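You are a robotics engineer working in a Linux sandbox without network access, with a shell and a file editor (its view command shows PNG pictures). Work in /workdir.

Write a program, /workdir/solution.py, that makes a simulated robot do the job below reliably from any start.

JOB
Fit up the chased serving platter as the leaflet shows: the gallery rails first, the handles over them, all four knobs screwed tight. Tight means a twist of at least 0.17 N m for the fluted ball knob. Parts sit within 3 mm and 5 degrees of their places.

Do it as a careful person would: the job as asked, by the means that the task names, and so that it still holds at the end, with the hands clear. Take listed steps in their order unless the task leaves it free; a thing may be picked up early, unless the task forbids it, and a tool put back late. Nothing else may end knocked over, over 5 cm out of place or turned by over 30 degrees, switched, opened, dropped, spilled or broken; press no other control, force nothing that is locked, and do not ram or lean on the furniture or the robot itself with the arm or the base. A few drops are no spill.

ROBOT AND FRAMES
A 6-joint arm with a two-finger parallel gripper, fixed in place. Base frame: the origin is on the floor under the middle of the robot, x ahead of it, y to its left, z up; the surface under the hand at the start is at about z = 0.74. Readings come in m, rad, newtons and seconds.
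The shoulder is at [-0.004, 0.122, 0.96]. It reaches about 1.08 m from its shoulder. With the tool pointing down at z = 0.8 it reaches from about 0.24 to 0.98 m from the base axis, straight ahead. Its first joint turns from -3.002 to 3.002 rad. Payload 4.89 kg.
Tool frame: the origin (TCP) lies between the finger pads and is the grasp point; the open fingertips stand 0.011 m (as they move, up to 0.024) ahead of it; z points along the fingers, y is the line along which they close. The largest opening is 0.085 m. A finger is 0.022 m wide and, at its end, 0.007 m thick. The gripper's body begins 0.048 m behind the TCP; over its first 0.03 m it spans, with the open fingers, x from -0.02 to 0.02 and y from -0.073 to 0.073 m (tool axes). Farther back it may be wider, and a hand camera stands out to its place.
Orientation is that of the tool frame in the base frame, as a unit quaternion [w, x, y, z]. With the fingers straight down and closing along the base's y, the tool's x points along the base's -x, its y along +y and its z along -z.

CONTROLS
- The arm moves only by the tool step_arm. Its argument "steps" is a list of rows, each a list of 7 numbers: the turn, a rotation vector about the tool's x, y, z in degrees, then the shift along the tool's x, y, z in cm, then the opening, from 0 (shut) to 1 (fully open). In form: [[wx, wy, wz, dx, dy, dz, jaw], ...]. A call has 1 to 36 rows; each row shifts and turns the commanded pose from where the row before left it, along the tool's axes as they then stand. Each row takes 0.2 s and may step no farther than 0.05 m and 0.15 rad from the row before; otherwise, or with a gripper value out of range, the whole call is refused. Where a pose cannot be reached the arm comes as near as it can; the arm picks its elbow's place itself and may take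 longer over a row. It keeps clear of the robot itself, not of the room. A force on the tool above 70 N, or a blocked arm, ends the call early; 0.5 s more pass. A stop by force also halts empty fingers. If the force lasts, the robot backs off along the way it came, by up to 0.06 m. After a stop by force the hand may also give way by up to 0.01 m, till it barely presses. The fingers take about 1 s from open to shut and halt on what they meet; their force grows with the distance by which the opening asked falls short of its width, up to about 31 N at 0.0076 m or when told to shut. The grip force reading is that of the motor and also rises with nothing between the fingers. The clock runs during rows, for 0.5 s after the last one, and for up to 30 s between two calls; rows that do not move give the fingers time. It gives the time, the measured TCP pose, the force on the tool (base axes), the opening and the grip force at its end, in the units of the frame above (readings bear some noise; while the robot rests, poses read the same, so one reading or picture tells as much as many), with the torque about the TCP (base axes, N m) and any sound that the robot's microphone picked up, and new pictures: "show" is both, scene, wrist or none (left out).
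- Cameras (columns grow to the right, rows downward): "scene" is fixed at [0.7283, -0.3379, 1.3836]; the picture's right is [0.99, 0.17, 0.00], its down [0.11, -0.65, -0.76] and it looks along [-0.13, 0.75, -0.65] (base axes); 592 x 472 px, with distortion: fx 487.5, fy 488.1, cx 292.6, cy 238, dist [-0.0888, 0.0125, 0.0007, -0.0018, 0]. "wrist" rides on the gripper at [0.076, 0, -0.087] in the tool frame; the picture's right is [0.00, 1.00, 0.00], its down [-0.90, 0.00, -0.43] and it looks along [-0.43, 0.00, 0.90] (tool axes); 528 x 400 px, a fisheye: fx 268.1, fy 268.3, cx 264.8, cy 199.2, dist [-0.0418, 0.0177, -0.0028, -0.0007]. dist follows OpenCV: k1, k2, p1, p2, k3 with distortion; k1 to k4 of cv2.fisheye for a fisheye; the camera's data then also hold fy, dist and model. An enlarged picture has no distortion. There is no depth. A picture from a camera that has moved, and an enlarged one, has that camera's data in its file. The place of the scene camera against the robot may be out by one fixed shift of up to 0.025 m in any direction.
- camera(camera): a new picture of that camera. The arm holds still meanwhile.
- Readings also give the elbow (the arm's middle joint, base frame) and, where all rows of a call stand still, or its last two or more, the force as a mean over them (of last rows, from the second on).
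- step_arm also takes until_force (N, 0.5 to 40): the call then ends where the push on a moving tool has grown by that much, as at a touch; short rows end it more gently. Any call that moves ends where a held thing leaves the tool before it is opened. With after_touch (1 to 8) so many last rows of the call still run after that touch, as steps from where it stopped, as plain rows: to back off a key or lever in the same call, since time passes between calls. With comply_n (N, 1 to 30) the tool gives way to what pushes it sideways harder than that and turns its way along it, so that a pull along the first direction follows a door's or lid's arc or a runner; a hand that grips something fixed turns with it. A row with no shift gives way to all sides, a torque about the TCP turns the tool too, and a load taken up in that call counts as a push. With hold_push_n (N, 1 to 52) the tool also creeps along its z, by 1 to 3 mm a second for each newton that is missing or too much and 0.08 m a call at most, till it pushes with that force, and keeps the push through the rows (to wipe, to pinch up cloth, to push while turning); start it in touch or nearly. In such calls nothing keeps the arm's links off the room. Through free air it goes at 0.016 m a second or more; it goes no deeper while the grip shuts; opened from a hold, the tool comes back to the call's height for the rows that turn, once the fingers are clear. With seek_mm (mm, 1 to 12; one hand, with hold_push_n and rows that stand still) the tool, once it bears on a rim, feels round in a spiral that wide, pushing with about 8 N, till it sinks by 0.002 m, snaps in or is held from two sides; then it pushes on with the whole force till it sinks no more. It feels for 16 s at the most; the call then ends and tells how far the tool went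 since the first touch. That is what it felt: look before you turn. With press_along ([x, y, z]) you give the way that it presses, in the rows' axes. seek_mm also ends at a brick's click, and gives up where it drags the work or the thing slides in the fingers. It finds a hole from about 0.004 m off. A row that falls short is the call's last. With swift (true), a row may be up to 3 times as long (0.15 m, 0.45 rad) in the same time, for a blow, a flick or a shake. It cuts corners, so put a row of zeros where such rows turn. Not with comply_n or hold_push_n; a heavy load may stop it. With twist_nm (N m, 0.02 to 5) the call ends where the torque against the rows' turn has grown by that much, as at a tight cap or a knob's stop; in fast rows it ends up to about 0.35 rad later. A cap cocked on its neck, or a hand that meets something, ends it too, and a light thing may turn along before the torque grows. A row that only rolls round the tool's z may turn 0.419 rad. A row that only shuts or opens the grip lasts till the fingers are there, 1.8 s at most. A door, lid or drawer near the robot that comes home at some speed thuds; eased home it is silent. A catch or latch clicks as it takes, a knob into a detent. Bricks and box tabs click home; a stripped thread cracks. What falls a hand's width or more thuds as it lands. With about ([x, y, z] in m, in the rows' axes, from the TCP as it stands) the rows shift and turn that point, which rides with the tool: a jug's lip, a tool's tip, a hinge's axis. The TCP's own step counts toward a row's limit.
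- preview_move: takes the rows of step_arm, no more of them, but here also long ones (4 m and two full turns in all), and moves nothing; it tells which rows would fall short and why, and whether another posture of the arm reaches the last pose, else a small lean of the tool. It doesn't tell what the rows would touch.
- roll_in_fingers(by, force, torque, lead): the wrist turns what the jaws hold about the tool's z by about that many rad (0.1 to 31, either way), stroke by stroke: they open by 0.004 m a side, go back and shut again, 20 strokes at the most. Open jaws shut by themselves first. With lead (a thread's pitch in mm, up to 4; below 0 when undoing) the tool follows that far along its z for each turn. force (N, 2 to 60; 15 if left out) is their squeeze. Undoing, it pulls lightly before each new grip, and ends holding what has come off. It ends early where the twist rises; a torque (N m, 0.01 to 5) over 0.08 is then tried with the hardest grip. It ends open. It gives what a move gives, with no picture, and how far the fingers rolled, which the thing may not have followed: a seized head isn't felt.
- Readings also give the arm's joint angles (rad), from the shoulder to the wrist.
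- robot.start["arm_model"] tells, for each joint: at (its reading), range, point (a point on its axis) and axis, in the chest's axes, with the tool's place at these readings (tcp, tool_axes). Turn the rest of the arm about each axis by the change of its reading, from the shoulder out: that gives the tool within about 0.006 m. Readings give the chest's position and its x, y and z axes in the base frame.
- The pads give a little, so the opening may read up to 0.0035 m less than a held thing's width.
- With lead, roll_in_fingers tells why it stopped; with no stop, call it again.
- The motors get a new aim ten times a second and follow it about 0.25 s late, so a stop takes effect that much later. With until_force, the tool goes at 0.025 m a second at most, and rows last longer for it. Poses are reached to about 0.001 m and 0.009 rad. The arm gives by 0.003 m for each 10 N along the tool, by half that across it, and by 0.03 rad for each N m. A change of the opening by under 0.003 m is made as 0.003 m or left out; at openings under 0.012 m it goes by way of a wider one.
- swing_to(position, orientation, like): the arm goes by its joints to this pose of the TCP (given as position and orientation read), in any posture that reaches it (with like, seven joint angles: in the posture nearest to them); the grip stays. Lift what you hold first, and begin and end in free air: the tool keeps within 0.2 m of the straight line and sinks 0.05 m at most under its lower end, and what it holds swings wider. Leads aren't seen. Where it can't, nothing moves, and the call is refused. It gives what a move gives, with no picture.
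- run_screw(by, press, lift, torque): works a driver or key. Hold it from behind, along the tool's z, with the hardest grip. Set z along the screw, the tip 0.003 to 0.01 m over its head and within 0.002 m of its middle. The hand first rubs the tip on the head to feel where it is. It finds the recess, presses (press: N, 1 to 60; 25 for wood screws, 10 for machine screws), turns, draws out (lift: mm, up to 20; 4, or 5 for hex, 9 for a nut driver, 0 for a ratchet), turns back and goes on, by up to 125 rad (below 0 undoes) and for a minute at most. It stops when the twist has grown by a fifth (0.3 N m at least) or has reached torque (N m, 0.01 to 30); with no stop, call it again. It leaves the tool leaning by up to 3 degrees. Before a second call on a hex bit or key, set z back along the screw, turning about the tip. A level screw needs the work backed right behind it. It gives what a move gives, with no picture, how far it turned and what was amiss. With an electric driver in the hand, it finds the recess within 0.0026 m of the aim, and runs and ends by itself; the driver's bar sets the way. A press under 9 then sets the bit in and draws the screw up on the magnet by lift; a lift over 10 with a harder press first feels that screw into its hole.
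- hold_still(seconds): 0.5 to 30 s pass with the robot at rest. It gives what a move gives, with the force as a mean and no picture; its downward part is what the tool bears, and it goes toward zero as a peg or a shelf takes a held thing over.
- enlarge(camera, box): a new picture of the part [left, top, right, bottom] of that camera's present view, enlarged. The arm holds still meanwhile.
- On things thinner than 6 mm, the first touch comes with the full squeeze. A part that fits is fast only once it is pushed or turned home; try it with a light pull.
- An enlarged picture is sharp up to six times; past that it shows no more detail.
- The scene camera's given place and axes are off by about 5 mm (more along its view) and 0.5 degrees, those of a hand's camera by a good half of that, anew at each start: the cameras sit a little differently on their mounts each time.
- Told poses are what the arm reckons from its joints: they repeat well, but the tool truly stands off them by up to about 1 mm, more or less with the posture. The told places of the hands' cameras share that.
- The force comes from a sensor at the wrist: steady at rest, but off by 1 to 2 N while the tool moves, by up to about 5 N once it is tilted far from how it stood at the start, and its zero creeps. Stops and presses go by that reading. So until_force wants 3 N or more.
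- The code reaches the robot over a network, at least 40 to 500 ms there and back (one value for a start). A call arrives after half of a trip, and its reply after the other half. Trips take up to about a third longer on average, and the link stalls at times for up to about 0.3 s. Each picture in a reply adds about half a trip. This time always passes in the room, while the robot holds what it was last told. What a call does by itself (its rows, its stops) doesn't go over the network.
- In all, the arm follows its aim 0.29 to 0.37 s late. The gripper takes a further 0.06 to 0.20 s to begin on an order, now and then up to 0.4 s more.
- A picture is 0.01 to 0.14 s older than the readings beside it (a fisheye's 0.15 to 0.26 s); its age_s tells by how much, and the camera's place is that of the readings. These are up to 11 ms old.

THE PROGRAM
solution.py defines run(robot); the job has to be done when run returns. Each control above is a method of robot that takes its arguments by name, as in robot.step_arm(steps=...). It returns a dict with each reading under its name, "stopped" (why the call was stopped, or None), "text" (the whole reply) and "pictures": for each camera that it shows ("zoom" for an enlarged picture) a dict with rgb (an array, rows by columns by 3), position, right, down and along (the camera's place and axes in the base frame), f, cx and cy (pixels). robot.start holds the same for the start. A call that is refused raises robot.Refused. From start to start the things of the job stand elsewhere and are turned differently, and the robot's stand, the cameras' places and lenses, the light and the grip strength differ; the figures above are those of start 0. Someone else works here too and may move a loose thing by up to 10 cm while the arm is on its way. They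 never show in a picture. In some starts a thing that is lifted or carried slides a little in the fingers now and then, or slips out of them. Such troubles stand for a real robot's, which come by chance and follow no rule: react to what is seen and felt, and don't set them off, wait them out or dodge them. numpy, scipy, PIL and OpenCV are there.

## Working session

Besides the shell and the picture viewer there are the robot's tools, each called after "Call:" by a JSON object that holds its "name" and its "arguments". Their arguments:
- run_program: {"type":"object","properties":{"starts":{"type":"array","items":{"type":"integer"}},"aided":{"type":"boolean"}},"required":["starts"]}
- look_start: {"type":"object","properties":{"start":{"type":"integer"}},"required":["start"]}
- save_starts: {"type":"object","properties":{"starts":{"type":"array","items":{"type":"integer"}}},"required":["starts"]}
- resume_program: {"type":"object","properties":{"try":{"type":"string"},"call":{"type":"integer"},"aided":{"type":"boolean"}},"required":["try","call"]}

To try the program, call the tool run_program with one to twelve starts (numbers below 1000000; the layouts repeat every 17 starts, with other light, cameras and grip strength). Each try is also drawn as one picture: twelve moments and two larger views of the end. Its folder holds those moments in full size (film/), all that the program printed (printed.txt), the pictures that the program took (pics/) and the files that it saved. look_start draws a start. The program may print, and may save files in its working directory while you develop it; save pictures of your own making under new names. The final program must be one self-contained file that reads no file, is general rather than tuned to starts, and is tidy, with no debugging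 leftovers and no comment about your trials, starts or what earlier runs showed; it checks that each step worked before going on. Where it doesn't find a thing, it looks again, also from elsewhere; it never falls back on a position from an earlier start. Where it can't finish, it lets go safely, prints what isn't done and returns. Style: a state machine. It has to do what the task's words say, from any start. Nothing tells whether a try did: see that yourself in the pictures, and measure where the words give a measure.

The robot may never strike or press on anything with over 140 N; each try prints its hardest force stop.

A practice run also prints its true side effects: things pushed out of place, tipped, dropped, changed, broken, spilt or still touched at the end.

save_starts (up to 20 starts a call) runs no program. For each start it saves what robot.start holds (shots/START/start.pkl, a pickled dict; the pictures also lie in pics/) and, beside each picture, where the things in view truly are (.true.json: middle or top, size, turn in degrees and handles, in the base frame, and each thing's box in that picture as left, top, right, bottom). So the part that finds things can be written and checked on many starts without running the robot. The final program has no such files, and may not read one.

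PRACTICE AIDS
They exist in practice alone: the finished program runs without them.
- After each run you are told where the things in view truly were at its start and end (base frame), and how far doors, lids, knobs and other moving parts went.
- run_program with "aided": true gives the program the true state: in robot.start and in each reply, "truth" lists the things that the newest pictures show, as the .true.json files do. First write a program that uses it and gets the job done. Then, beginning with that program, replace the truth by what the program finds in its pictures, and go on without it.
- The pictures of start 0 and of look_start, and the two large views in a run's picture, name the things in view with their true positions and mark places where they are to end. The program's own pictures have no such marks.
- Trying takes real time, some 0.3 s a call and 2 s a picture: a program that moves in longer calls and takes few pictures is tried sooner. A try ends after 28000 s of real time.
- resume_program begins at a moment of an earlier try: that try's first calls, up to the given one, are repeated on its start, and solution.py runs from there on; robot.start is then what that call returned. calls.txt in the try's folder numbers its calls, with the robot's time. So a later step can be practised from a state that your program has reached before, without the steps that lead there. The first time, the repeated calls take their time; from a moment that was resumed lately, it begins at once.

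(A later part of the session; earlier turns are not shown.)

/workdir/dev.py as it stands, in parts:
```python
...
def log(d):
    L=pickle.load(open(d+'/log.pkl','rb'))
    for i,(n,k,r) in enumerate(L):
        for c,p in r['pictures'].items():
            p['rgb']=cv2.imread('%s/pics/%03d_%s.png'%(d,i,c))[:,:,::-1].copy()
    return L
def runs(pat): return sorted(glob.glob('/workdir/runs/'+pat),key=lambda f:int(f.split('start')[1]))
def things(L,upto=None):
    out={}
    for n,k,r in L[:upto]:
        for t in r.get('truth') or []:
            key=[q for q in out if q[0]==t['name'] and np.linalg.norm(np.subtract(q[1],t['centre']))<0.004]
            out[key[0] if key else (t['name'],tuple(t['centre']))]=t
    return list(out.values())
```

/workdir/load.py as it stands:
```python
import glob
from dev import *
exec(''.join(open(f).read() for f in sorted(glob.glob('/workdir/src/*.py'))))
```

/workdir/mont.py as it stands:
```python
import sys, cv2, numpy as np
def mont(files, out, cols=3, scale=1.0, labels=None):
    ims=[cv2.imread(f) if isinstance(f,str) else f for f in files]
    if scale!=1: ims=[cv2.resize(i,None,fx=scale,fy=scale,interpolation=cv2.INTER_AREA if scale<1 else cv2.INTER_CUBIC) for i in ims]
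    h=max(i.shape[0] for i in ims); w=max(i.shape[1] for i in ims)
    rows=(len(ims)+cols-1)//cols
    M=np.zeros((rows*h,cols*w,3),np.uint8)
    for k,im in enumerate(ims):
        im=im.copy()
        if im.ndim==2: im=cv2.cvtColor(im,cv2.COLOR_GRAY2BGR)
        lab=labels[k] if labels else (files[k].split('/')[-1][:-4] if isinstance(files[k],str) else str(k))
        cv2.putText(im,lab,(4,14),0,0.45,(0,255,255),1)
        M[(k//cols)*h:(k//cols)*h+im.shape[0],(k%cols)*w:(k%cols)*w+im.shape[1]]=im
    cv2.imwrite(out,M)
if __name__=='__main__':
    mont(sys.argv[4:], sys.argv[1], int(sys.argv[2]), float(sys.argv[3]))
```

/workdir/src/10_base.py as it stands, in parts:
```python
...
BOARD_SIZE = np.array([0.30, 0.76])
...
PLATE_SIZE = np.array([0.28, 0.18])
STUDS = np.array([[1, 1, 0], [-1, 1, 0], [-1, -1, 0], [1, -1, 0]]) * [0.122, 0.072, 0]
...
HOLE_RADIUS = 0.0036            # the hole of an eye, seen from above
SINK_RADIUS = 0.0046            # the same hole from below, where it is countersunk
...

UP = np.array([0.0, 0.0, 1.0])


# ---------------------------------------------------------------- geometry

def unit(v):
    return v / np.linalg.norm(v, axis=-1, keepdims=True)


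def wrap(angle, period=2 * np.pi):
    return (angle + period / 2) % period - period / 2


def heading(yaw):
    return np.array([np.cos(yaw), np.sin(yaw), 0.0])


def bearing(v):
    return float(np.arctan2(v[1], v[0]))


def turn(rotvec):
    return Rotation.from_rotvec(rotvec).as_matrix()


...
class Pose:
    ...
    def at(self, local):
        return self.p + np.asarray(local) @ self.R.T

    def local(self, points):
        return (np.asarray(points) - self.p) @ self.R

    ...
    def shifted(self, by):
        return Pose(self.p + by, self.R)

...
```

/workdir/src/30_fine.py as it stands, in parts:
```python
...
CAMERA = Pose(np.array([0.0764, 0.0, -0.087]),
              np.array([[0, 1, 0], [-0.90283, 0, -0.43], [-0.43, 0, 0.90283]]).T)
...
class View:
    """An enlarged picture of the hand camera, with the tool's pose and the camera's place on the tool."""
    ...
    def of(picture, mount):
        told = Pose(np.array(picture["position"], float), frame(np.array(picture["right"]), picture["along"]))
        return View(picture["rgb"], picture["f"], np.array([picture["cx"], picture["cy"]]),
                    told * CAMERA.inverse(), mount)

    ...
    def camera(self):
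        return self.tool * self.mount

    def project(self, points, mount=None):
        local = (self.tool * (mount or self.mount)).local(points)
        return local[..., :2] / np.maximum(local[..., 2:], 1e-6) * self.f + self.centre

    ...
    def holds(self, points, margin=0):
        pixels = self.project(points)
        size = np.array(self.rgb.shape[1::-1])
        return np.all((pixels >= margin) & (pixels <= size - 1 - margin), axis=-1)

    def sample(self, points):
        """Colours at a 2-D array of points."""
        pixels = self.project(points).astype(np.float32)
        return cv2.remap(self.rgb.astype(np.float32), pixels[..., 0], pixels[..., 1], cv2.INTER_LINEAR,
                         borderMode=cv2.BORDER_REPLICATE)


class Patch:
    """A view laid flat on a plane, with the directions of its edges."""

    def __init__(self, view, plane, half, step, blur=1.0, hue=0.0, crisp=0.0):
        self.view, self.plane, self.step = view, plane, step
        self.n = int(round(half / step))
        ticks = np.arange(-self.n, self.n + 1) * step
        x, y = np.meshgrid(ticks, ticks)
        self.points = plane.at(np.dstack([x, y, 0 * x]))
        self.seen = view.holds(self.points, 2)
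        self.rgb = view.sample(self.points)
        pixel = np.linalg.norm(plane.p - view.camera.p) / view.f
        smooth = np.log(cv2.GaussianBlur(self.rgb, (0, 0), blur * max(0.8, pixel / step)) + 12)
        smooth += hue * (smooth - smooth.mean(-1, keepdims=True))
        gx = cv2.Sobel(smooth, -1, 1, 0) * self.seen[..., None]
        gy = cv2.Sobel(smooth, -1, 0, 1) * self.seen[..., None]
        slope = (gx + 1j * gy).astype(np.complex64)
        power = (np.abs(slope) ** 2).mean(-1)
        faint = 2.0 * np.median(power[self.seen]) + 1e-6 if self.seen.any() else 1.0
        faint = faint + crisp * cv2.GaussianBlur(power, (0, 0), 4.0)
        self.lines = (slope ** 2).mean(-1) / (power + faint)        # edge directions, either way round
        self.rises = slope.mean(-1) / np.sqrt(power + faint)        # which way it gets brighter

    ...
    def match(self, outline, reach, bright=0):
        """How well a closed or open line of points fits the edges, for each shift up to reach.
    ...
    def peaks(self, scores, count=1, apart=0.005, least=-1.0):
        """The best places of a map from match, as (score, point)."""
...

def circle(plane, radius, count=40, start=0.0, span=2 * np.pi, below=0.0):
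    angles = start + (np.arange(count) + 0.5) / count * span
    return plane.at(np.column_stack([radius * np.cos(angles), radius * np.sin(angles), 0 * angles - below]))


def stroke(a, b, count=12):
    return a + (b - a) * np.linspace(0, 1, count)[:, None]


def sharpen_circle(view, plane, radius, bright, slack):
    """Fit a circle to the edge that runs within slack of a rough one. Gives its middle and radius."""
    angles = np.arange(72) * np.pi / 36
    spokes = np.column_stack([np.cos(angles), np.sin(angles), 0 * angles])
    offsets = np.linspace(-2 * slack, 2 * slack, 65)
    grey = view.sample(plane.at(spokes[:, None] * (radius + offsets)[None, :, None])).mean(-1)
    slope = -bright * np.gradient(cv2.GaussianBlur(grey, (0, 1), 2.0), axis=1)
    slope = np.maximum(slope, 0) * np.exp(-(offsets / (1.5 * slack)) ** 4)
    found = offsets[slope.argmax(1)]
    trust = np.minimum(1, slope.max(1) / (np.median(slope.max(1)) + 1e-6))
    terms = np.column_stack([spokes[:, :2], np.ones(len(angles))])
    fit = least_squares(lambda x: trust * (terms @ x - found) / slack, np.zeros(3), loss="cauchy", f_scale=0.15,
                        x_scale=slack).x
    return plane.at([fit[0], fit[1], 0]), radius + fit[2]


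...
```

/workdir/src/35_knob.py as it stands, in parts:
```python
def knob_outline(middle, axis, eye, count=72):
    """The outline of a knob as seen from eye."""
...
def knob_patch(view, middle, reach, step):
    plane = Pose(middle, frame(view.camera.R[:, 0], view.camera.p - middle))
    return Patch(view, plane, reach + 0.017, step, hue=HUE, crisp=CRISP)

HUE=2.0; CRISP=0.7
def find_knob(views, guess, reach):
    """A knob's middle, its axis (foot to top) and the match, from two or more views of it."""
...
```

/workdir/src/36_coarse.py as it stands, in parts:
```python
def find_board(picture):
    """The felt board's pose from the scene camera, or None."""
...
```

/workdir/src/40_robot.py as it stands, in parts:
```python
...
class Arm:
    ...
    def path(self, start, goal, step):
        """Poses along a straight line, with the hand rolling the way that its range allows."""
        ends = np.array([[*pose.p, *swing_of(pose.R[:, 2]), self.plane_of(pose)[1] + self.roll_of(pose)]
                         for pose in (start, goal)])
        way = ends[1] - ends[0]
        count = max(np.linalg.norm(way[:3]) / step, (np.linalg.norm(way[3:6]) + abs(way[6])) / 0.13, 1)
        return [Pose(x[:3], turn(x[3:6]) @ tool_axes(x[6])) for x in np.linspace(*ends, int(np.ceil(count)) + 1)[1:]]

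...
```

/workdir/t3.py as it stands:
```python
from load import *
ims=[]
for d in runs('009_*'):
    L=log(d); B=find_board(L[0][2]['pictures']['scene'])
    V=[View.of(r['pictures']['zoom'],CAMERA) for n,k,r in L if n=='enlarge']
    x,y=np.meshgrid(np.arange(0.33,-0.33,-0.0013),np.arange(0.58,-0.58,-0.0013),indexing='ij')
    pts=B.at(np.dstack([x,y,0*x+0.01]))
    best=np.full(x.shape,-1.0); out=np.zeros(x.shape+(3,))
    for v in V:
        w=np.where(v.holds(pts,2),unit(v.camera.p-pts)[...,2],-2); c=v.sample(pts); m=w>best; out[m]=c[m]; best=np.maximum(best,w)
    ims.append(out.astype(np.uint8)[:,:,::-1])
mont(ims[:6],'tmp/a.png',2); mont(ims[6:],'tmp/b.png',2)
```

View /workdir/tmp/a.png

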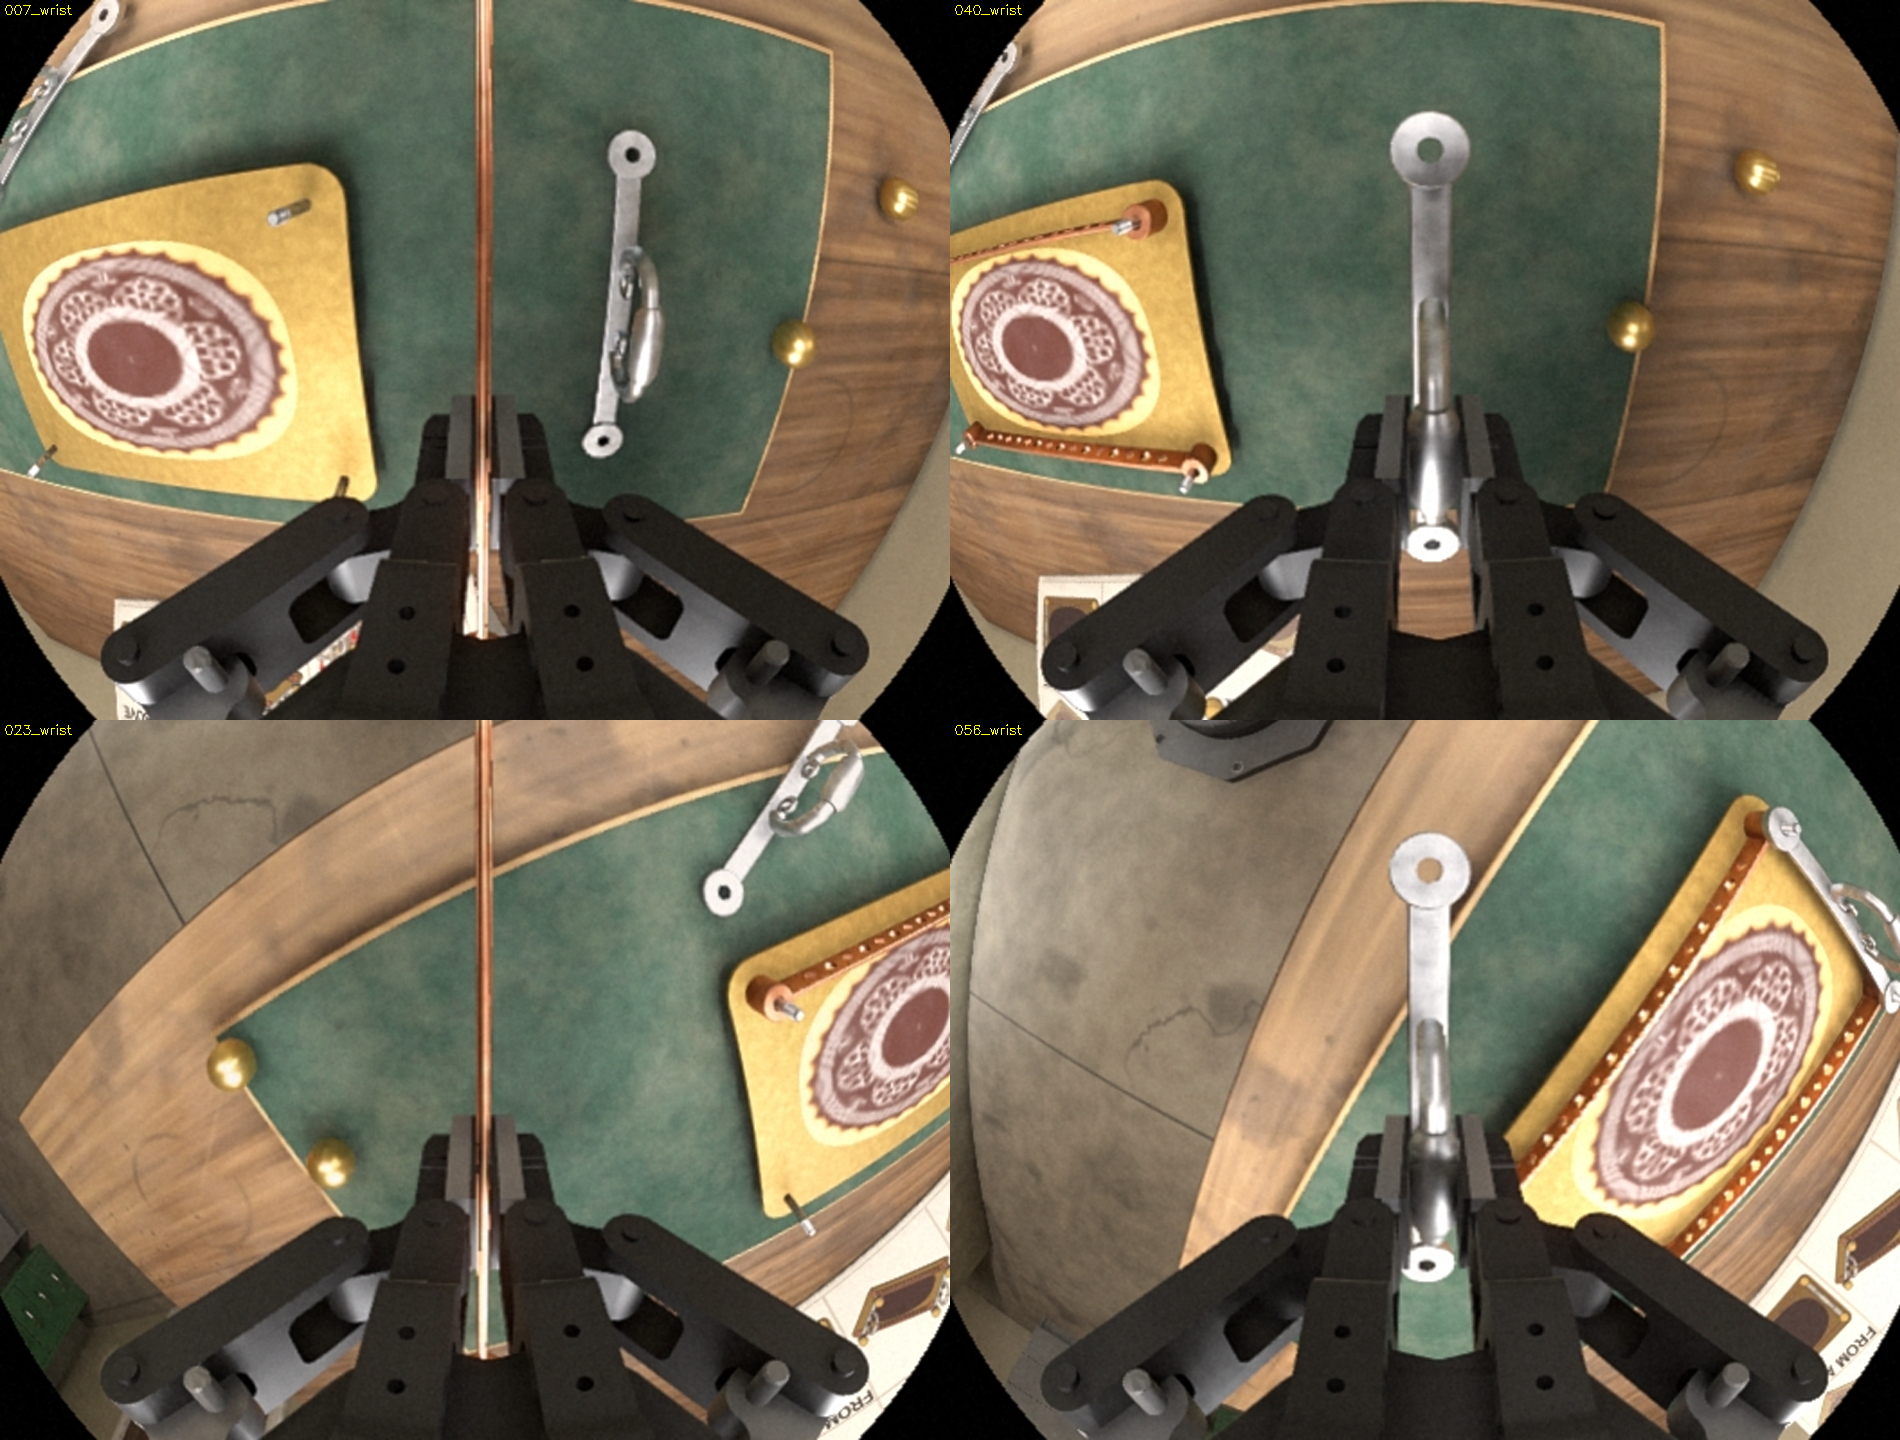

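View /workdir/tmp/b.png

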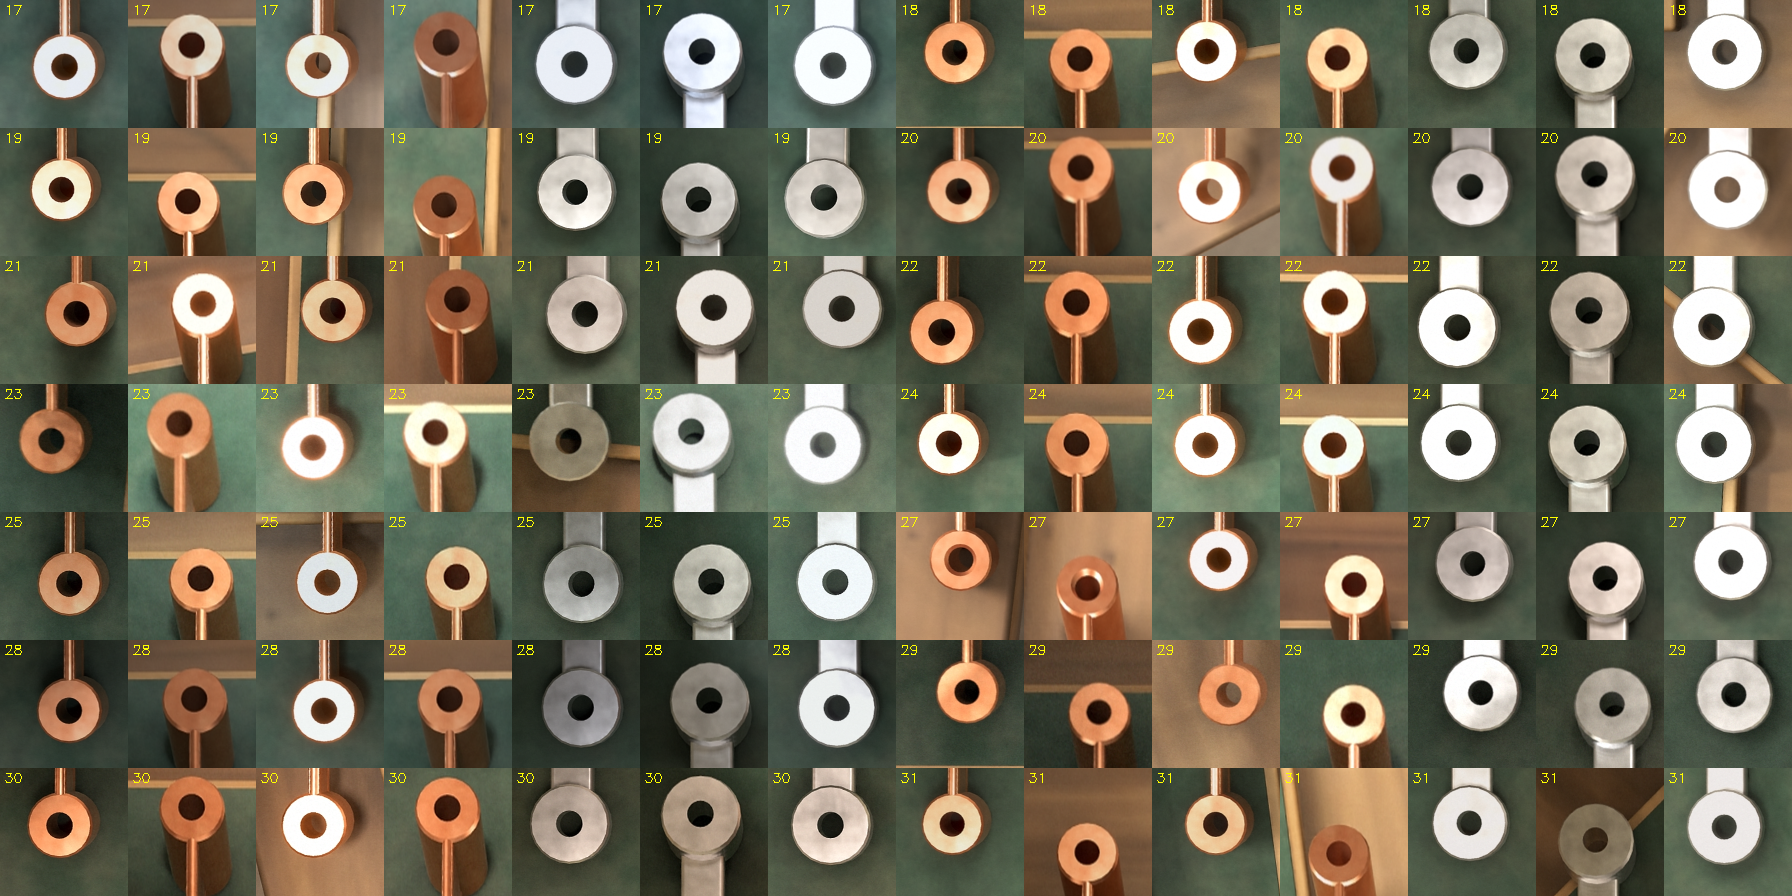

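```bash
cd /workdir && python3 - <<'EOF'
s=open('dev.py').read()
s=s.replace("""    for i,(n,k,r) in enumerate(L):
        for c,p in r['pictures'].items():
            p['rgb']=cv2.imread('%s/pics/%03d_%s.png'%(d,i,c))[:,:,::-1].copy()
""","""    F={c:iter(sorted(glob.glob('%s/pics/*_%s.png'%(d,c)),key=lambda f:int(os.path.basename(f).split('_')[0]))) for c in ('scene','wrist','zoom')}
    for i,(n,k,r) in enumerate(L):
        for c,p in r['pictures'].items():
            p['file']=next(F[c]); p['rgb']=cv2.imread(p['file'])[:,:,::-1].copy()
""")
open('dev.py','w').write(s)
EOF
python3 t3.py && echo ok; cut -c1-150 runs/009_start34/calls.txt | head -8
```

```text
ok
1 1.5 s step_arm
2 4.8 s step_arm
3 5.0 s enlarge
4 7.6 s step_arm
5 7.7 s enlarge
6 10.3 s step_arm
7 10.4 s enlarge
8 13.1 s step_arm
```

View /workdir/tmp/a.png

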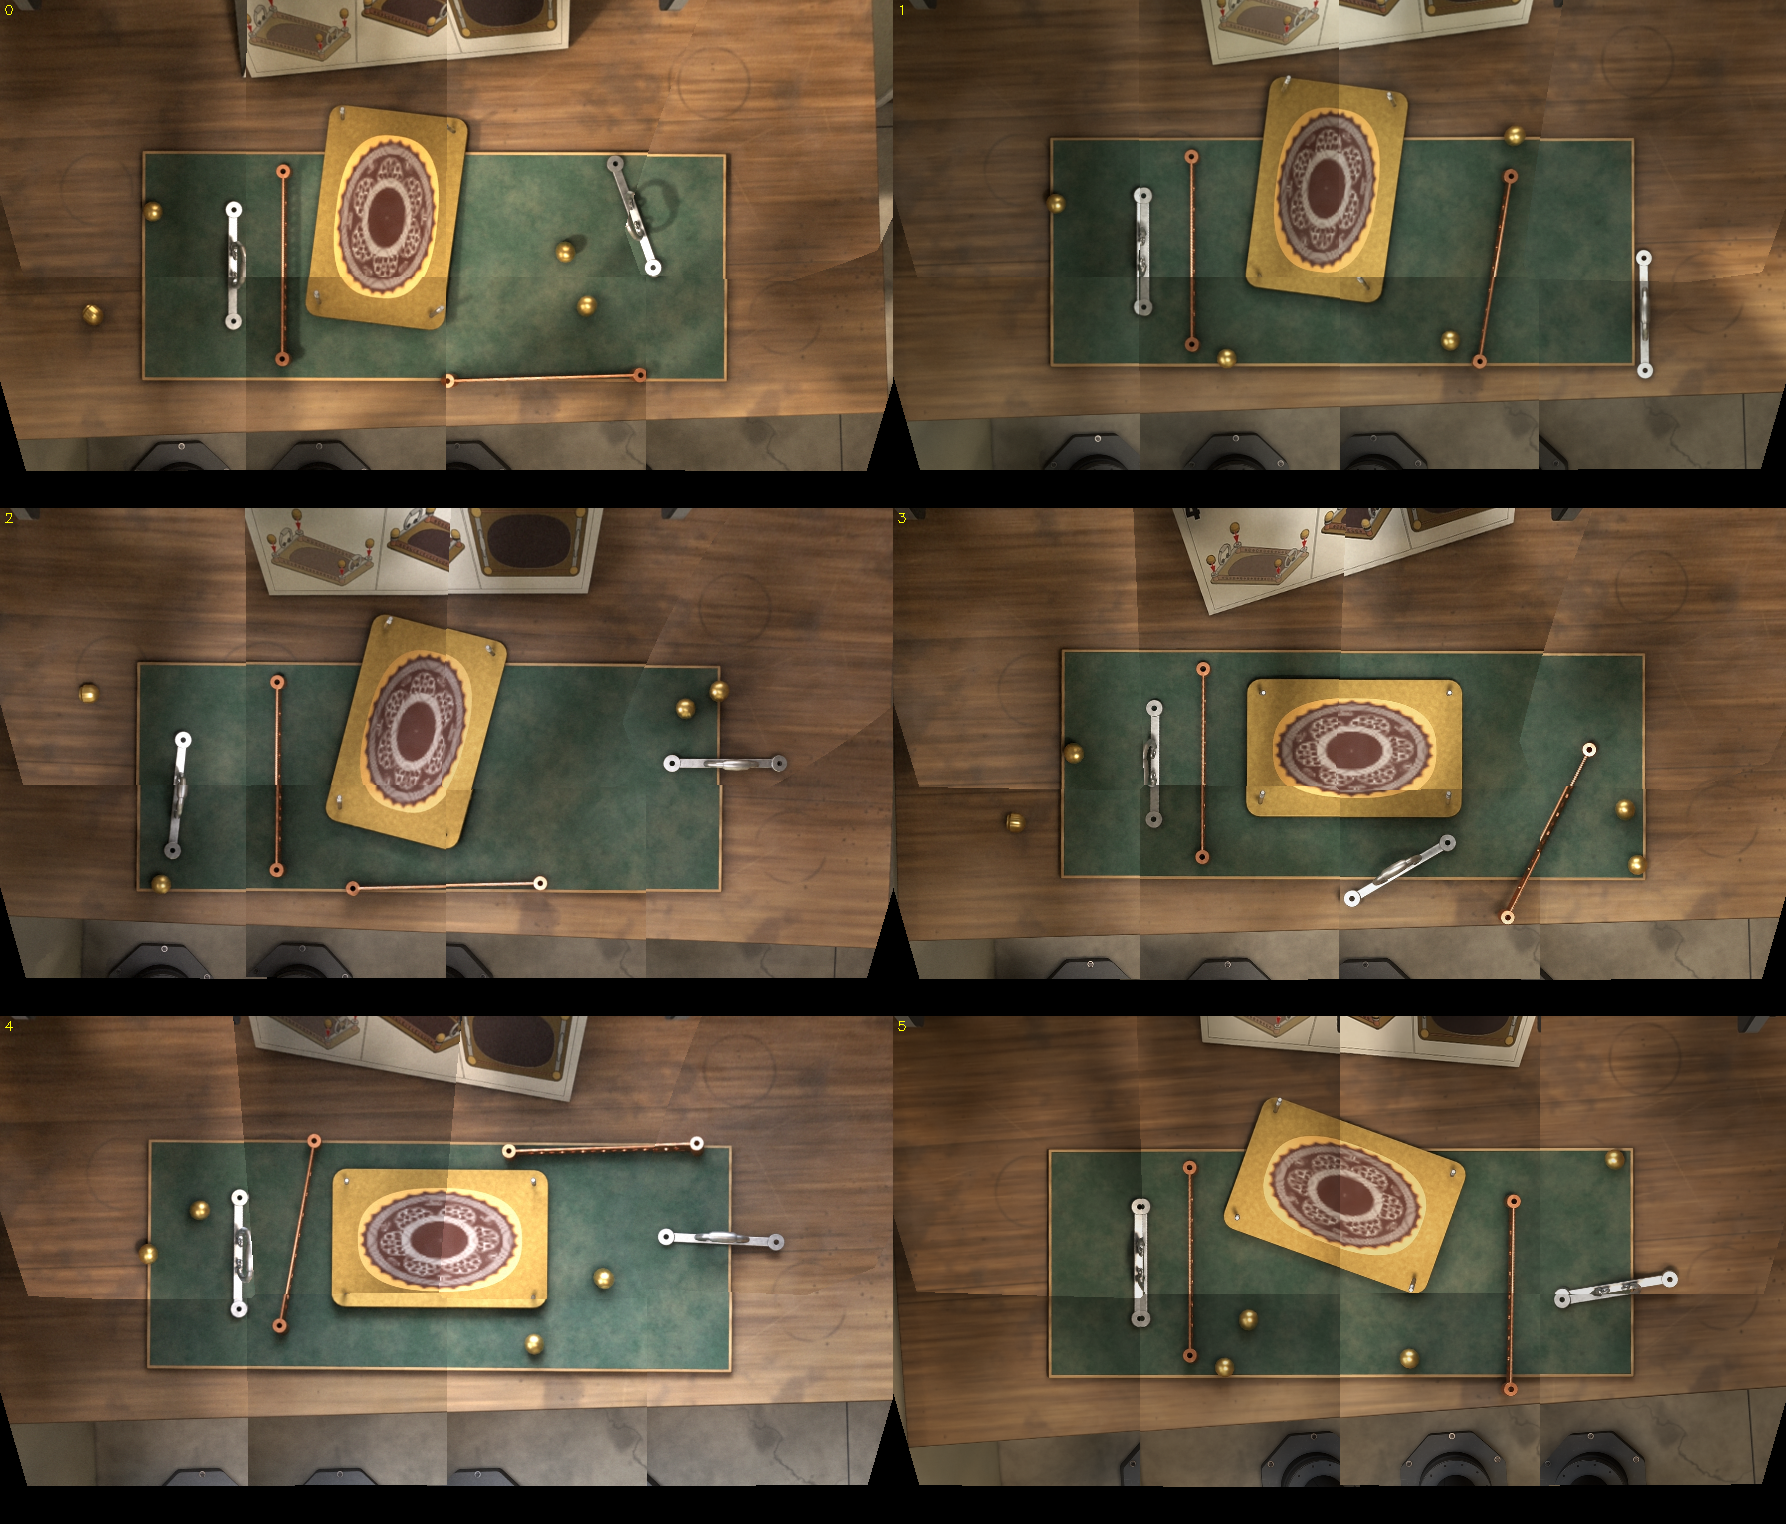

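```bash
cd /workdir && python3 - <<'EOF'
s=open('src/10_base.py').read()
s=s.replace('''UP = np.array([0.0, 0.0, 1.0])
''','''UP = np.array([0.0, 0.0, 1.0])


@dataclass(frozen=True)
class Kind:
    """A kind of part. Its origin is the middle of its foot, its x runs from eye to eye and its z is up."""
    name: str
    span: float                 # from eye to eye
    rim: float                  # the radius of an eye, or of a knob
    top: float                  # the height of an eye's top face, or of a knob's middle
    seat: float                 # the height of its foot above the studs' tips, once fitted
    hold: tuple                 # where the TCP is when it is held, as (x, z)
    width: float                # what the fingers read on it
    opening: float              # the opening with which it is taken


RAIL = Kind("rail", 0.244, 0.0087, 0.018, -0.0355, (-0.027, 0.028), 0.0032, 0.026)
HANDLE = Kind("handle", 0.144, 0.0107, 0.007, -0.0175, (0.0, 0.050), 0.0125, 0.034)
KNOB = Kind("knob", 0.0, 0.0125, 0.0118, -0.0105, (0.0, 0.0245), 0.0249, 0.040)
''')
open('src/10_base.py','w').write(s)
s=open('src/30_fine.py').read()
s=s.replace('''    def sample(self, points):
        """Colours at a 2-D array of points."""
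        pixels = self.project(points).astype(np.float32)
        return cv2.remap(self.rgb.astype(np.float32), pixels[..., 0], pixels[..., 1], cv2.INTER_LINEAR,
                         borderMode=cv2.BORDER_REPLICATE)
''','''    def sample(self, points, blur=0.0):
        """Colours at a 2-D array of points."""
        rgb = cv2.GaussianBlur(self.rgb, (0, 0), blur) if blur > 0.7 else self.rgb
        return cv2.remap(rgb.astype(np.float32), self.project(points).astype(np.float32), None, cv2.INTER_LINEAR,
                         borderMode=cv2.BORDER_REPLICATE)
''')
s=s.replace('''        self.rgb = view.sample(self.points)
        pixel = np.linalg.norm(plane.p - view.camera.p) / view.f
''','''        pixel = np.linalg.norm(plane.p - view.camera.p) / view.f
        self.rgb = view.sample(self.points, 0.4 * step / pixel)
''')
s=s.replace('''def circle(plane''','''class Mosaic(Patch):
    """Several views laid flat on one plane."""

    def __init__(self, views, plane, half, step):
        patches = [Patch(view, plane, half, step, hue=1.0, crisp=0.3) for view in views]
        self.view, self.plane, self.step, self.n = views[0], plane, step, patches[0].n
        self.lines = sum(patch.lines for patch in patches) / np.maximum(1, sum(patch.seen for patch in patches))

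    def search(self, shape, yaws, reach, count=1):
        """The poses in the plane, as (score, pose), at which a shape fits best. A shape is a list of lines."""
        found = []
        for yaw in yaws:
            axes = self.plane.R @ turn(UP * yaw)
            scores = sum(len(line) * self.match(Pose(self.plane.p, axes).at(line), reach) for line in shape)
            found += [(score / sum(map(len, shape)), Pose(point, axes)) for score, point in self.peaks(scores, count, 0.02)]
        return sorted(found, key=lambda entry: -entry[0])


def circle(plane''')
s=s.replace('''def sharpen_circle(''','''def rectangle(size, spacing, corner=0.0):
    """The four sides of a rectangle about the origin, less the corners."""
    corners = np.sign(STUDS) * [*size / 2, 0]
    return [stroke(a + corner * unit(b - a), b - corner * unit(b - a), max(3, int(np.linalg.norm(b - a) / spacing)))
            for a, b in zip(corners, np.roll(corners, 1, axis=0))]


def sharpen_circle(''')
open('src/30_fine.py','w').write(s)
s=open('src/35_knob.py').read()
s=s.replace("hue=HUE, crisp=CRISP)\n\nHUE=2.0; CRISP=0.7\n","hue=2.0, crisp=0.7)\n\n\n")
open('src/35_knob.py','w').write("\n\n"+s.lstrip())
s=open('src/10_base.py').read()
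import re
s=re.sub(r"KNOB_PROFILE = .*","KNOB_PROFILE = np.array([[9.1, 0.0], [11.9, 4.4], [12.5, 12.9], [11.0, 18.0], [6.7, 22.0], [3.9, 23.6]]) / 1000",s)
open('src/10_base.py','w').write(s)
EOF
cat >> src/36_coarse.py <<'EOF'


def thin_out(found, apart):
    """Of entries (score, point, ...) that lie close together, only the best."""
    kept = []
    for entry in sorted(found, key=lambda entry: -entry[0]):
        if all(np.linalg.norm(entry[1] - other[1]) > apart for other in kept):
            kept.append(entry)
    return kept


def spot_round_things(views, plane):
    """Places near the plane that look like eyes, and like knobs: two lists of (score, point)."""
    eyes, knobs = [], []
    cells = plane.at([[x, y, 0] for x in np.arange(-4, 6) * 0.08 for y in np.arange(-8, 9) * 0.08])
    for view in views:
        for cell in cells[view.holds(cells, -20)]:
            patch = Patch(view, Pose(cell, plane.R), 0.062, 0.0006, hue=HUE, crisp=CRISP)
            rims, holes = (np.max([patch.match(circle(patch.plane, radius, 32), 0.044) for radius in radii], axis=0)
                           for radii in ((RAIL.rim, 0.0096, HANDLE.rim), (HOLE_RADIUS, SINK_RADIUS)))
            eyes += patch.peaks((rims + holes) / 2, 4, least=0.25)
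            outline = knob_outline(cell, UP, view.camera.p, 48)
            knobs += patch.peaks(maximum_filter(patch.match(outline, 0.044), 1), 4, least=0.1)
    return thin_out(eyes, 0.015), thin_out(knobs, 0.018)
HUE=1.0;CRISP=0.5
EOF
cat > t4.py <<'EOF'
from load import *
import load,time,sys
if len(sys.argv)>1: load.HUE,load.CRISP=map(float,sys.argv[1:3])
for d in runs('009_*'):
    L=log(d); B=find_board(L[0][2]['pictures']['scene']); T=things(L)
    V=[View.of(r['pictures']['zoom'],CAMERA) for n,k,r in L if n=='enlarge']
    t0=time.time(); o=''
    if len(sys.argv)==1:
        M=Mosaic(V,B.shifted(UP*0.005),0.56,0.003)
        sb,b=M.search(rectangle(BOARD_SIZE-0.004,0.02),np.radians(np.arange(-4,4.1,0.5)),0.045)[0]
        f=M.search(rectangle(PLATE_SIZE,0.012,0.015),np.radians(np.arange(0,180,2)),0.35); sp,p=f[0]
        s2=[s for s,q in f if np.linalg.norm(q.p-p.p)>0.03 or abs(wrap(bearing(q.R[:,0])-bearing(p.R[:,0]),np.pi))>0.2][0]
        P=[t for t in T if 'platter' in t['name']][0]; Bt=[t for t in T if 'board' in t['name']]
        o='board %.2f %s plat %.2f/%.2f %s %.1f'%(sb,((b.p-Bt[0]['centre'])[:2]*1e3).round() if Bt else '',sp,s2,((p.p-P['centre'])[:2]*1e3).round(),np.degrees(wrap(bearing(p.R[:,0])-np.radians(P['yaw']),np.pi)))
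    t1=time.time()
    E,K=spot_round_things(V,B.shifted(UP*0.01))
    te=[];tk=[]
    for t in T:
        c=np.array(t['centre']); y=np.radians(t['yaw'])
        if 'rail' in t['name']: te+=[c+heading(y)*m*.122 for m in (-1,1)]
        if 'handle' in t['name']: te+=[c+heading(y+np.pi/2)*m*.072 for m in (-1,1)]
        if 'knob' in t['name']: tk+=[c]
    def ev(F,tr):
        good=[max([s for s,q in F if np.linalg.norm((q-x)[:2])<0.012]+[0]) for x in tr]
        bad=[(round(s,2),B.local(q)[:2].round(2).tolist()) for s,q in F if min(np.linalg.norm((q-x)[:2]) for x in tr+te)>0.012][:2]
        return '%.2f %.2f'%(min(good),np.median(good)),bad
    print(d[-2:],o,'eye',*ev(E,te),'knob',*ev(K,tk),'%.1f %.1f'%(t1-t0,time.time()-t1))
print([t for t in T if 'leaf' in t['name']])
EOF
python3 t4.py
```

```text
34 board 0.63 [1. 3.] plat 0.82/0.71 [-0. -2.] 1.1 eye 0.71 0.72 [(0.62, [0.06, 0.38]), (0.6, [-0.0, -0.16])] knob 0.62 0.71 [(0.37, [0.08, -0.26]), (0.37, [0.4, -0.61])] 1.3 4.2
35 board 0.60 [-3. -0.] plat 0.79/0.71 [ 1. -1.] 0.1 eye 0.70 0.72 [(0.62, [0.07, 0.37]), (0.58, [-0.14, 0.14])] knob 0.59 0.71 [(0.47, [0.15, 0.01]), (0.45, [0.02, 0.02])] 1.2 4.0
36 board 0.54 [ 3. -3.] plat 0.82/0.68 [1. 1.] 0.1 eye 0.65 0.72 [(0.63, [0.09, 0.46]), (0.56, [-0.16, 0.37])] knob 0.63 0.67 [(0.47, [-0.03, 0.05]), (0.42, [0.44, -0.65])] 1.2 4.0
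37 board 0.68 [-3.  2.] plat 0.76/0.67 [-1.  0.] 0.5 eye 0.74 0.77 [(0.63, [0.02, 0.34]), (0.56, [-0.14, -0.39])] knob 0.59 0.71 [(0.45, [0.02, 0.04]), (0.39, [0.02, -0.08])] 1.2 4.2
38 board 0.66 [ 2. -3.] plat 0.89/0.62 [2. 2.] 0.5 eye 0.68 0.72 [(0.56, [-0.01, -0.2]), (0.51, [0.02, 0.39])] knob 0.68 0.74 [(0.42, [0.04, -0.05]), (0.41, [0.04, 0.07])] 1.1 4.0
42 board 0.63 [6. 2.] plat 0.82/0.74 [5. 0.] -0.2 eye 0.75 0.75 [(0.57, [-0.06, 0.12]), (0.53, [0.14, -0.36])] knob 0.69 0.72 [(0.44, [0.12, 0.05]), (0.38, [0.14, 0.02])] 1.3 4.1
44 board 0.61 [-2.  2.] plat 0.83/0.70 [-1. -3.] 0.3 eye 0.72 0.76 [(0.54, [0.08, 0.09]), (0.48, [-0.05, 0.36])] knob 0.65 0.74 [(0.46, [0.15, -0.08]), (0.38, [-0.23, -0.42])] 1.2 4.0
45 board 0.66 [-2. -6.] plat 0.78/0.76 [ 173. -227.] 89.8 eye 0.72 0.75 [(0.6, [0.07, 0.37]), (0.56, [-0.13, 0.14])] knob 0.65 0.72 [(0.41, [-0.23, -0.43]), (0.41, [0.42, 0.59])] 1.2 4.6
46 board 0.65 [-2.  2.] plat 0.78/0.68 [3. 2.] 0.0 eye 0.72 0.73 [(0.5, [0.0, -0.35]), (0.47, [0.06, -0.4])] knob 0.67 0.72 [(0.44, [0.07, 0.05]), (0.41, [0.08, -0.06])] 1.3 4.1
47 board 0.67 [-2.  5.] plat 0.80/0.72 [-3.  2.] -0.2 eye 0.68 0.72 [(0.54, [0.07, 0.36]), (0.49, [-0.13, 0.35])] knob 0.59 0.68 [(0.44, [0.12, 0.02]), (0.38, [0.11, -0.18])] 1.2 4.0
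48 board 0.63 [-1. -4.] plat 0.77/0.54 [3. 5.] 0.4 eye 0.68 0.72 [(0.6, [0.12, 0.31]), (0.56, [0.01, -0.42])] knob 0.70 0.74 [(0.44, [-0.0, -0.03]), (0.43, [0.12, -0.01])] 1.2 4.3
49 board 0.66 [-2. -1.] plat 0.77/0.71 [-0. -3.] -0.5 eye 0.71 0.75 [(0.64, [0.08, 0.3]), (0.51, [-0.15, 0.11])] knob 0.62 0.72 [(0.46, [0.04, 0.05]), (0.41, [0.05, -0.06])] 1.2 4.0
[{'name': 'leaflet', 'centre': [0.876, 0.451, 0.873], 'size': [0.42, 0.193, 0.265], 'yaw': -46.0, 'tilt': 0, 'foot_top_z': [0.74, 1.005]}]
```

```bash
cd /workdir && python3 - <<'EOF'
s=open('src/30_fine.py').read()
s=s.replace("blur=1.0, hue=0.0, crisp=0.0):","hue=0.0, crisp=0.0, floor=1e-6):")
s=s.replace("blur * max(0.8, pixel / step)","max(0.8, pixel / step)")
s=s.replace("""        faint = 2.0 * np.median(power[self.seen]) + 1e-6 if self.seen.any() else 1.0
        faint = faint + crisp * cv2.GaussianBlur(power, (0, 0), 4.0)
""","""        grain = np.median(power[self.seen]) if self.seen.any() else 0.0
        faint = floor + 2 * grain + crisp * cv2.GaussianBlur(power, (0, 0), 4.0)
""")
s=s.replace("hue=1.0, crisp=0.3) for view in views]","hue=MH, floor=MF) for view in views]")
s+="\nMH=2.0;MF=0.6\n"
open('src/30_fine.py','w').write(s)
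EOF
cat > t5.py <<'EOF'
from load import *
import load,time,sys
D=[]
for d in runs('009_*'):
    L=log(d); B=find_board(L[0][2]['pictures']['scene']); T=things(L)
    D.append((B,T,[View.of(r['pictures']['zoom'],CAMERA) for n,k,r in L if n=='enlarge']))
for load.MH,load.MF in ((1,0.3),(2,0.6),(2,1.5),(4,2),(4,5)):
    o=''
    for B,T,V in D:
        M=Mosaic(V,B.shifted(UP*0.008),0.56,0.003)
        f=M.search(rectangle(PLATE_SIZE,0.012,0.015),np.radians(np.arange(0,180,2)),0.3,2)
        P=[t for t in T if 'platter' in t['name']][0]
        ok=[np.linalg.norm((q.p-P['centre'])[:2])<0.03 and abs(wrap(bearing(q.R[:,0])-np.radians(P['yaw']),np.pi))<0.2 for s,q in f]
        o+=' %.2f/%.2f'%(f[ok.index(True)][0],f[ok.index(False)][0])
    print(load.MH,load.MF,o)
EOF
python3 t5.py
```

```text
1 0.3  0.83/0.70 0.80/0.68 0.86/0.53 0.79/0.66 0.93/0.63 0.86/0.75 0.79/0.69 0.83/0.74 0.82/0.65 0.83/0.71 0.83/0.61 0.83/0.70
2 0.6  0.83/0.68 0.80/0.67 0.84/0.51 0.80/0.65 0.92/0.62 0.84/0.73 0.78/0.69 0.81/0.74 0.79/0.62 0.81/0.70 0.82/0.60 0.81/0.71
2 1.5  0.72/0.55 0.70/0.54 0.76/0.44 0.71/0.52 0.86/0.56 0.74/0.59 0.67/0.57 0.72/0.61 0.67/0.48 0.71/0.57 0.73/0.51 0.71/0.56
4 2  0.79/0.61 0.77/0.62 0.80/0.47 0.77/0.60 0.89/0.59 0.78/0.67 0.72/0.65 0.77/0.70 0.70/0.57 0.77/0.66 0.77/0.55 0.75/0.68
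4 5  0.66/0.46 0.64/0.47 0.68/0.39 0.67/0.45 0.79/0.51 0.64/0.50 0.59/0.51 0.66/0.54 0.54/0.41 0.63/0.50 0.65/0.45 0.62/0.50
```

```bash
cd /workdir && python3 - <<'EOF'
s=open('src/30_fine.py').read()
s=s.replace("\nMH=2.0;MF=0.6\n","")
s=s.replace('''

@dataclass
class View:''','''
# ways to mix a picture's (logarithmic) colours before its edges are taken
PLAIN = np.eye(3, dtype=np.float32)
VIVID = 3 * PLAIN - 2 / 3
GOLD = np.array([[0, 0, 0], [2, 2, 2], [-2, -2, -2]], np.float32)


@dataclass
class View:''',1)
s=s.replace("hue=0.0, crisp=0.0, floor=1e-6):","mix=PLAIN, crisp=0.0, floor=1e-6):")
s=s.replace("""max(0.8, pixel / step)) + 12)
        smooth += hue * (smooth - smooth.mean(-1, keepdims=True))
""","""max(0.8, pixel / step)) + 12) @ mix
""")
s=s.replace('''    def __init__(self, views, plane, half, step):
        patches = [Patch(view, plane, half, step, hue=MH, floor=MF) for view in views]
        self.view, self.plane, self.step, self.n = views[0], plane, step, patches[0].n
        self.lines = sum(patch.lines for patch in patches) / np.maximum(1, sum(patch.seen for patch in patches))

    def search(self, shape, yaws, reach, count=1):''','''    def __init__(self, views, plane, half, step, mix):
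        patches = [Patch(view, plane, half, step, mix, floor=0.6) for view in views]
        self.view, self.plane, self.step, self.n = views[0], plane, step, patches[0].n
        layers = np.maximum(1, sum(patch.seen for patch in patches)).astype(np.float32)
        self.lines = sum(patch.lines for patch in patches) / layers
        self.rises = sum(patch.rises for patch in patches) / layers

    def search(self, shape, yaws, reach, bright=0, count=1):''')
s=s.replace("self.match(Pose(self.plane.p, axes).at(line), reach) for","self.match(Pose(self.plane.p, axes).at(line), reach, bright) for")
s=s.replace("np.roll(corners, 1, axis=0)","np.roll(corners, -1, axis=0)")
s=s.replace("The four sides of a rectangle about the origin, less the corners.","The four sides of a rectangle about the origin, anticlockwise, less the corners.")
open('src/30_fine.py','w').write(s)
s=open('src/35_knob.py').read()
s=s.replace("hue=2.0, crisp=0.7)","VIVID, crisp=0.7)")
open('src/35_knob.py','w').write(s)
s=open('src/36_coarse.py').read()
s=s[:s.index("def spot_round_things")]+'''def spot_round_things(views, plane):
    """Places near the plane that look like eyes, and like knobs: two lists of (score, point)."""
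    eyes, knobs = [], []
    cells = plane.at([[x, y, 0] for x in np.arange(-4, 6) * 0.08 for y in np.arange(-8, 9) * 0.08])
    for view in views:
        for cell in cells[view.holds(cells, -20)]:
            patch, gold = (Patch(view, Pose(cell, plane.R), 0.062, 0.0006, mix, crisp=0.5) for mix in (VIVID, GOLD))
            holes = np.max([patch.match(circle(patch.plane, radius, 24), 0.044) for radius in (HOLE_RADIUS, SINK_RADIUS)], 0)
            rims = np.max([patch.match(circle(patch.plane, radius, 32), 0.044) for radius in (RAIL.rim, 0.0096, HANDLE.rim)], 0)
            eyes += patch.peaks(np.minimum(rims, holes), 4, least=0.25)
            outline = knob_outline(cell, UP, view.camera.p, 48)
            knobs += patch.peaks(0.65 * patch.match(outline, 0.044) + 0.35 * gold.match(outline, 0.044, bright=KB), 4, least=0.3)
    return thin_out(eyes, 0.015), thin_out(knobs, 0.018)
KB=-1
'''
open('src/36_coarse.py','w').write(s)
s=open('t4.py').read()
s=s.replace("if len(sys.argv)>1: load.HUE,load.CRISP=map(float,sys.argv[1:3])\n","")
s=s.replace("0.56,0.003)","0.56,0.003,VIVID)").replace("f=M.search(rectangle(PLATE_SIZE,0.012,0.015),np.radians(np.arange(0,180,2)),0.35)","f=Mosaic(V,B.shifted(UP*0.01),0.56,0.003,GOLD).search(rectangle(PLATE_SIZE,0.012,0.015),np.radians(np.arange(0,180,2)),0.35,1)").replace("for x in tr+te)","for x in tr)").replace("print([t for t in T if 'leaf' in t['name']])","")
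open('t4.py','w').write(s)
EOF
python3 t4.py
```

```text
34 board 0.57 [1. 3.] plat 0.90/0.38 [-0. -2.] 1.1 eye 0.65 0.70 [(0.55, [0.06, 0.38]), (0.55, [-0.0, -0.16])] knob 0.69 0.79 [(0.52, [0.11, 0.21]), (0.51, [-0.13, 0.21])] 1.0 5.7
35 board 0.54 [2. 4.] plat 0.89/0.37 [ 1. -1.] 0.1 eye 0.66 0.71 [(0.58, [-0.14, 0.14]), (0.57, [0.06, 0.37])] knob 0.72 0.79 [(0.49, [0.1, -0.22]), (0.42, [-0.12, 0.19])] 0.9 6.0
36 board 0.49 [ 3. -3.] plat 0.90/0.37 [-1. -2.] 0.1 eye 0.62 0.69 [(0.57, [0.09, 0.46]), (0.54, [-0.16, 0.37])] knob 0.73 0.76 [(0.54, [-0.14, 0.22]), (0.52, [0.1, 0.22])] 1.0 6.0
37 board 0.63 [-5. -0.] plat 0.92/0.42 [-1.  0.] 0.5 eye 0.72 0.74 [(0.55, [-0.14, -0.39]), (0.51, [0.02, 0.34])] knob 0.68 0.80 [(0.44, [0.02, -0.33]), (0.38, [0.31, 0.06])] 0.9 5.9
38 board 0.62 [ 2. -3.] plat 0.92/0.41 [0. 0.] 0.5 eye 0.61 0.69 [(0.54, [-0.01, -0.2]), (0.49, [0.02, 0.39])] knob 0.78 0.81 [(0.47, [-0.07, 0.21]), (0.41, [0.28, -0.04])] 1.0 5.9
42 board 0.59 [6. 2.] plat 0.90/0.41 [3. 3.] -0.2 eye 0.69 0.72 [(0.54, [-0.06, 0.12]), (0.52, [0.14, -0.36])] knob 0.78 0.80 [(0.41, [0.09, -0.22]), (0.39, [0.03, 0.03])] 1.0 5.7
44 board 0.54 [ 0. -0.] plat 0.80/0.37 [-3. -5.] 0.3 eye 0.67 0.72 [(0.53, [0.08, 0.1]), (0.46, [-0.05, 0.36])] knob 0.75 0.81 [(0.46, [0.28, -0.28]), (0.42, [-0.09, -0.22])] 1.0 5.4
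45 board 0.60 [ 0. -4.] plat 0.86/0.40 [-1. -1.] -0.2 eye 0.70 0.72 [(0.53, [-0.13, 0.14]), (0.53, [0.06, -0.27])] knob 0.76 0.80 [(0.45, [0.11, 0.2]), (0.44, [-0.14, -0.2])] 0.9 6.1
46 board 0.59 [ 0. -0.] plat 0.85/0.36 [ 1. -0.] 0.0 eye 0.68 0.70 [(0.49, [0.0, -0.35]), (0.45, [0.06, -0.4])] knob 0.77 0.80 [(0.44, [-0.09, -0.02]), (0.43, [-0.11, 0.19])] 0.9 5.7
47 board 0.60 [-2.  5.] plat 0.88/0.37 [-3.  2.] -0.2 eye 0.64 0.68 [(0.53, [0.07, 0.36]), (0.43, [0.08, -0.43])] knob 0.70 0.76 [(0.46, [-0.12, 0.21]), (0.42, [0.13, 0.21])] 0.9 5.6
48 board 0.57 [ 1. -2.] plat 0.90/0.37 [1. 3.] 0.4 eye 0.65 0.68 [(0.54, [0.12, 0.31]), (0.52, [-0.03, -0.15])] knob 0.79 0.81 [(0.44, [-0.04, 0.15]), (0.42, [0.04, -0.03])] 1.0 5.9
49 board 0.61 [-4. -3.] plat 0.88/0.41 [-3. -5.] -0.5 eye 0.66 0.72 [(0.56, [0.08, 0.3]), (0.48, [-0.15, 0.11])] knob 0.70 0.80 [(0.42, [0.09, -0.2]), (0.39, [0.31, 0.58])] 0.9 5.6
```

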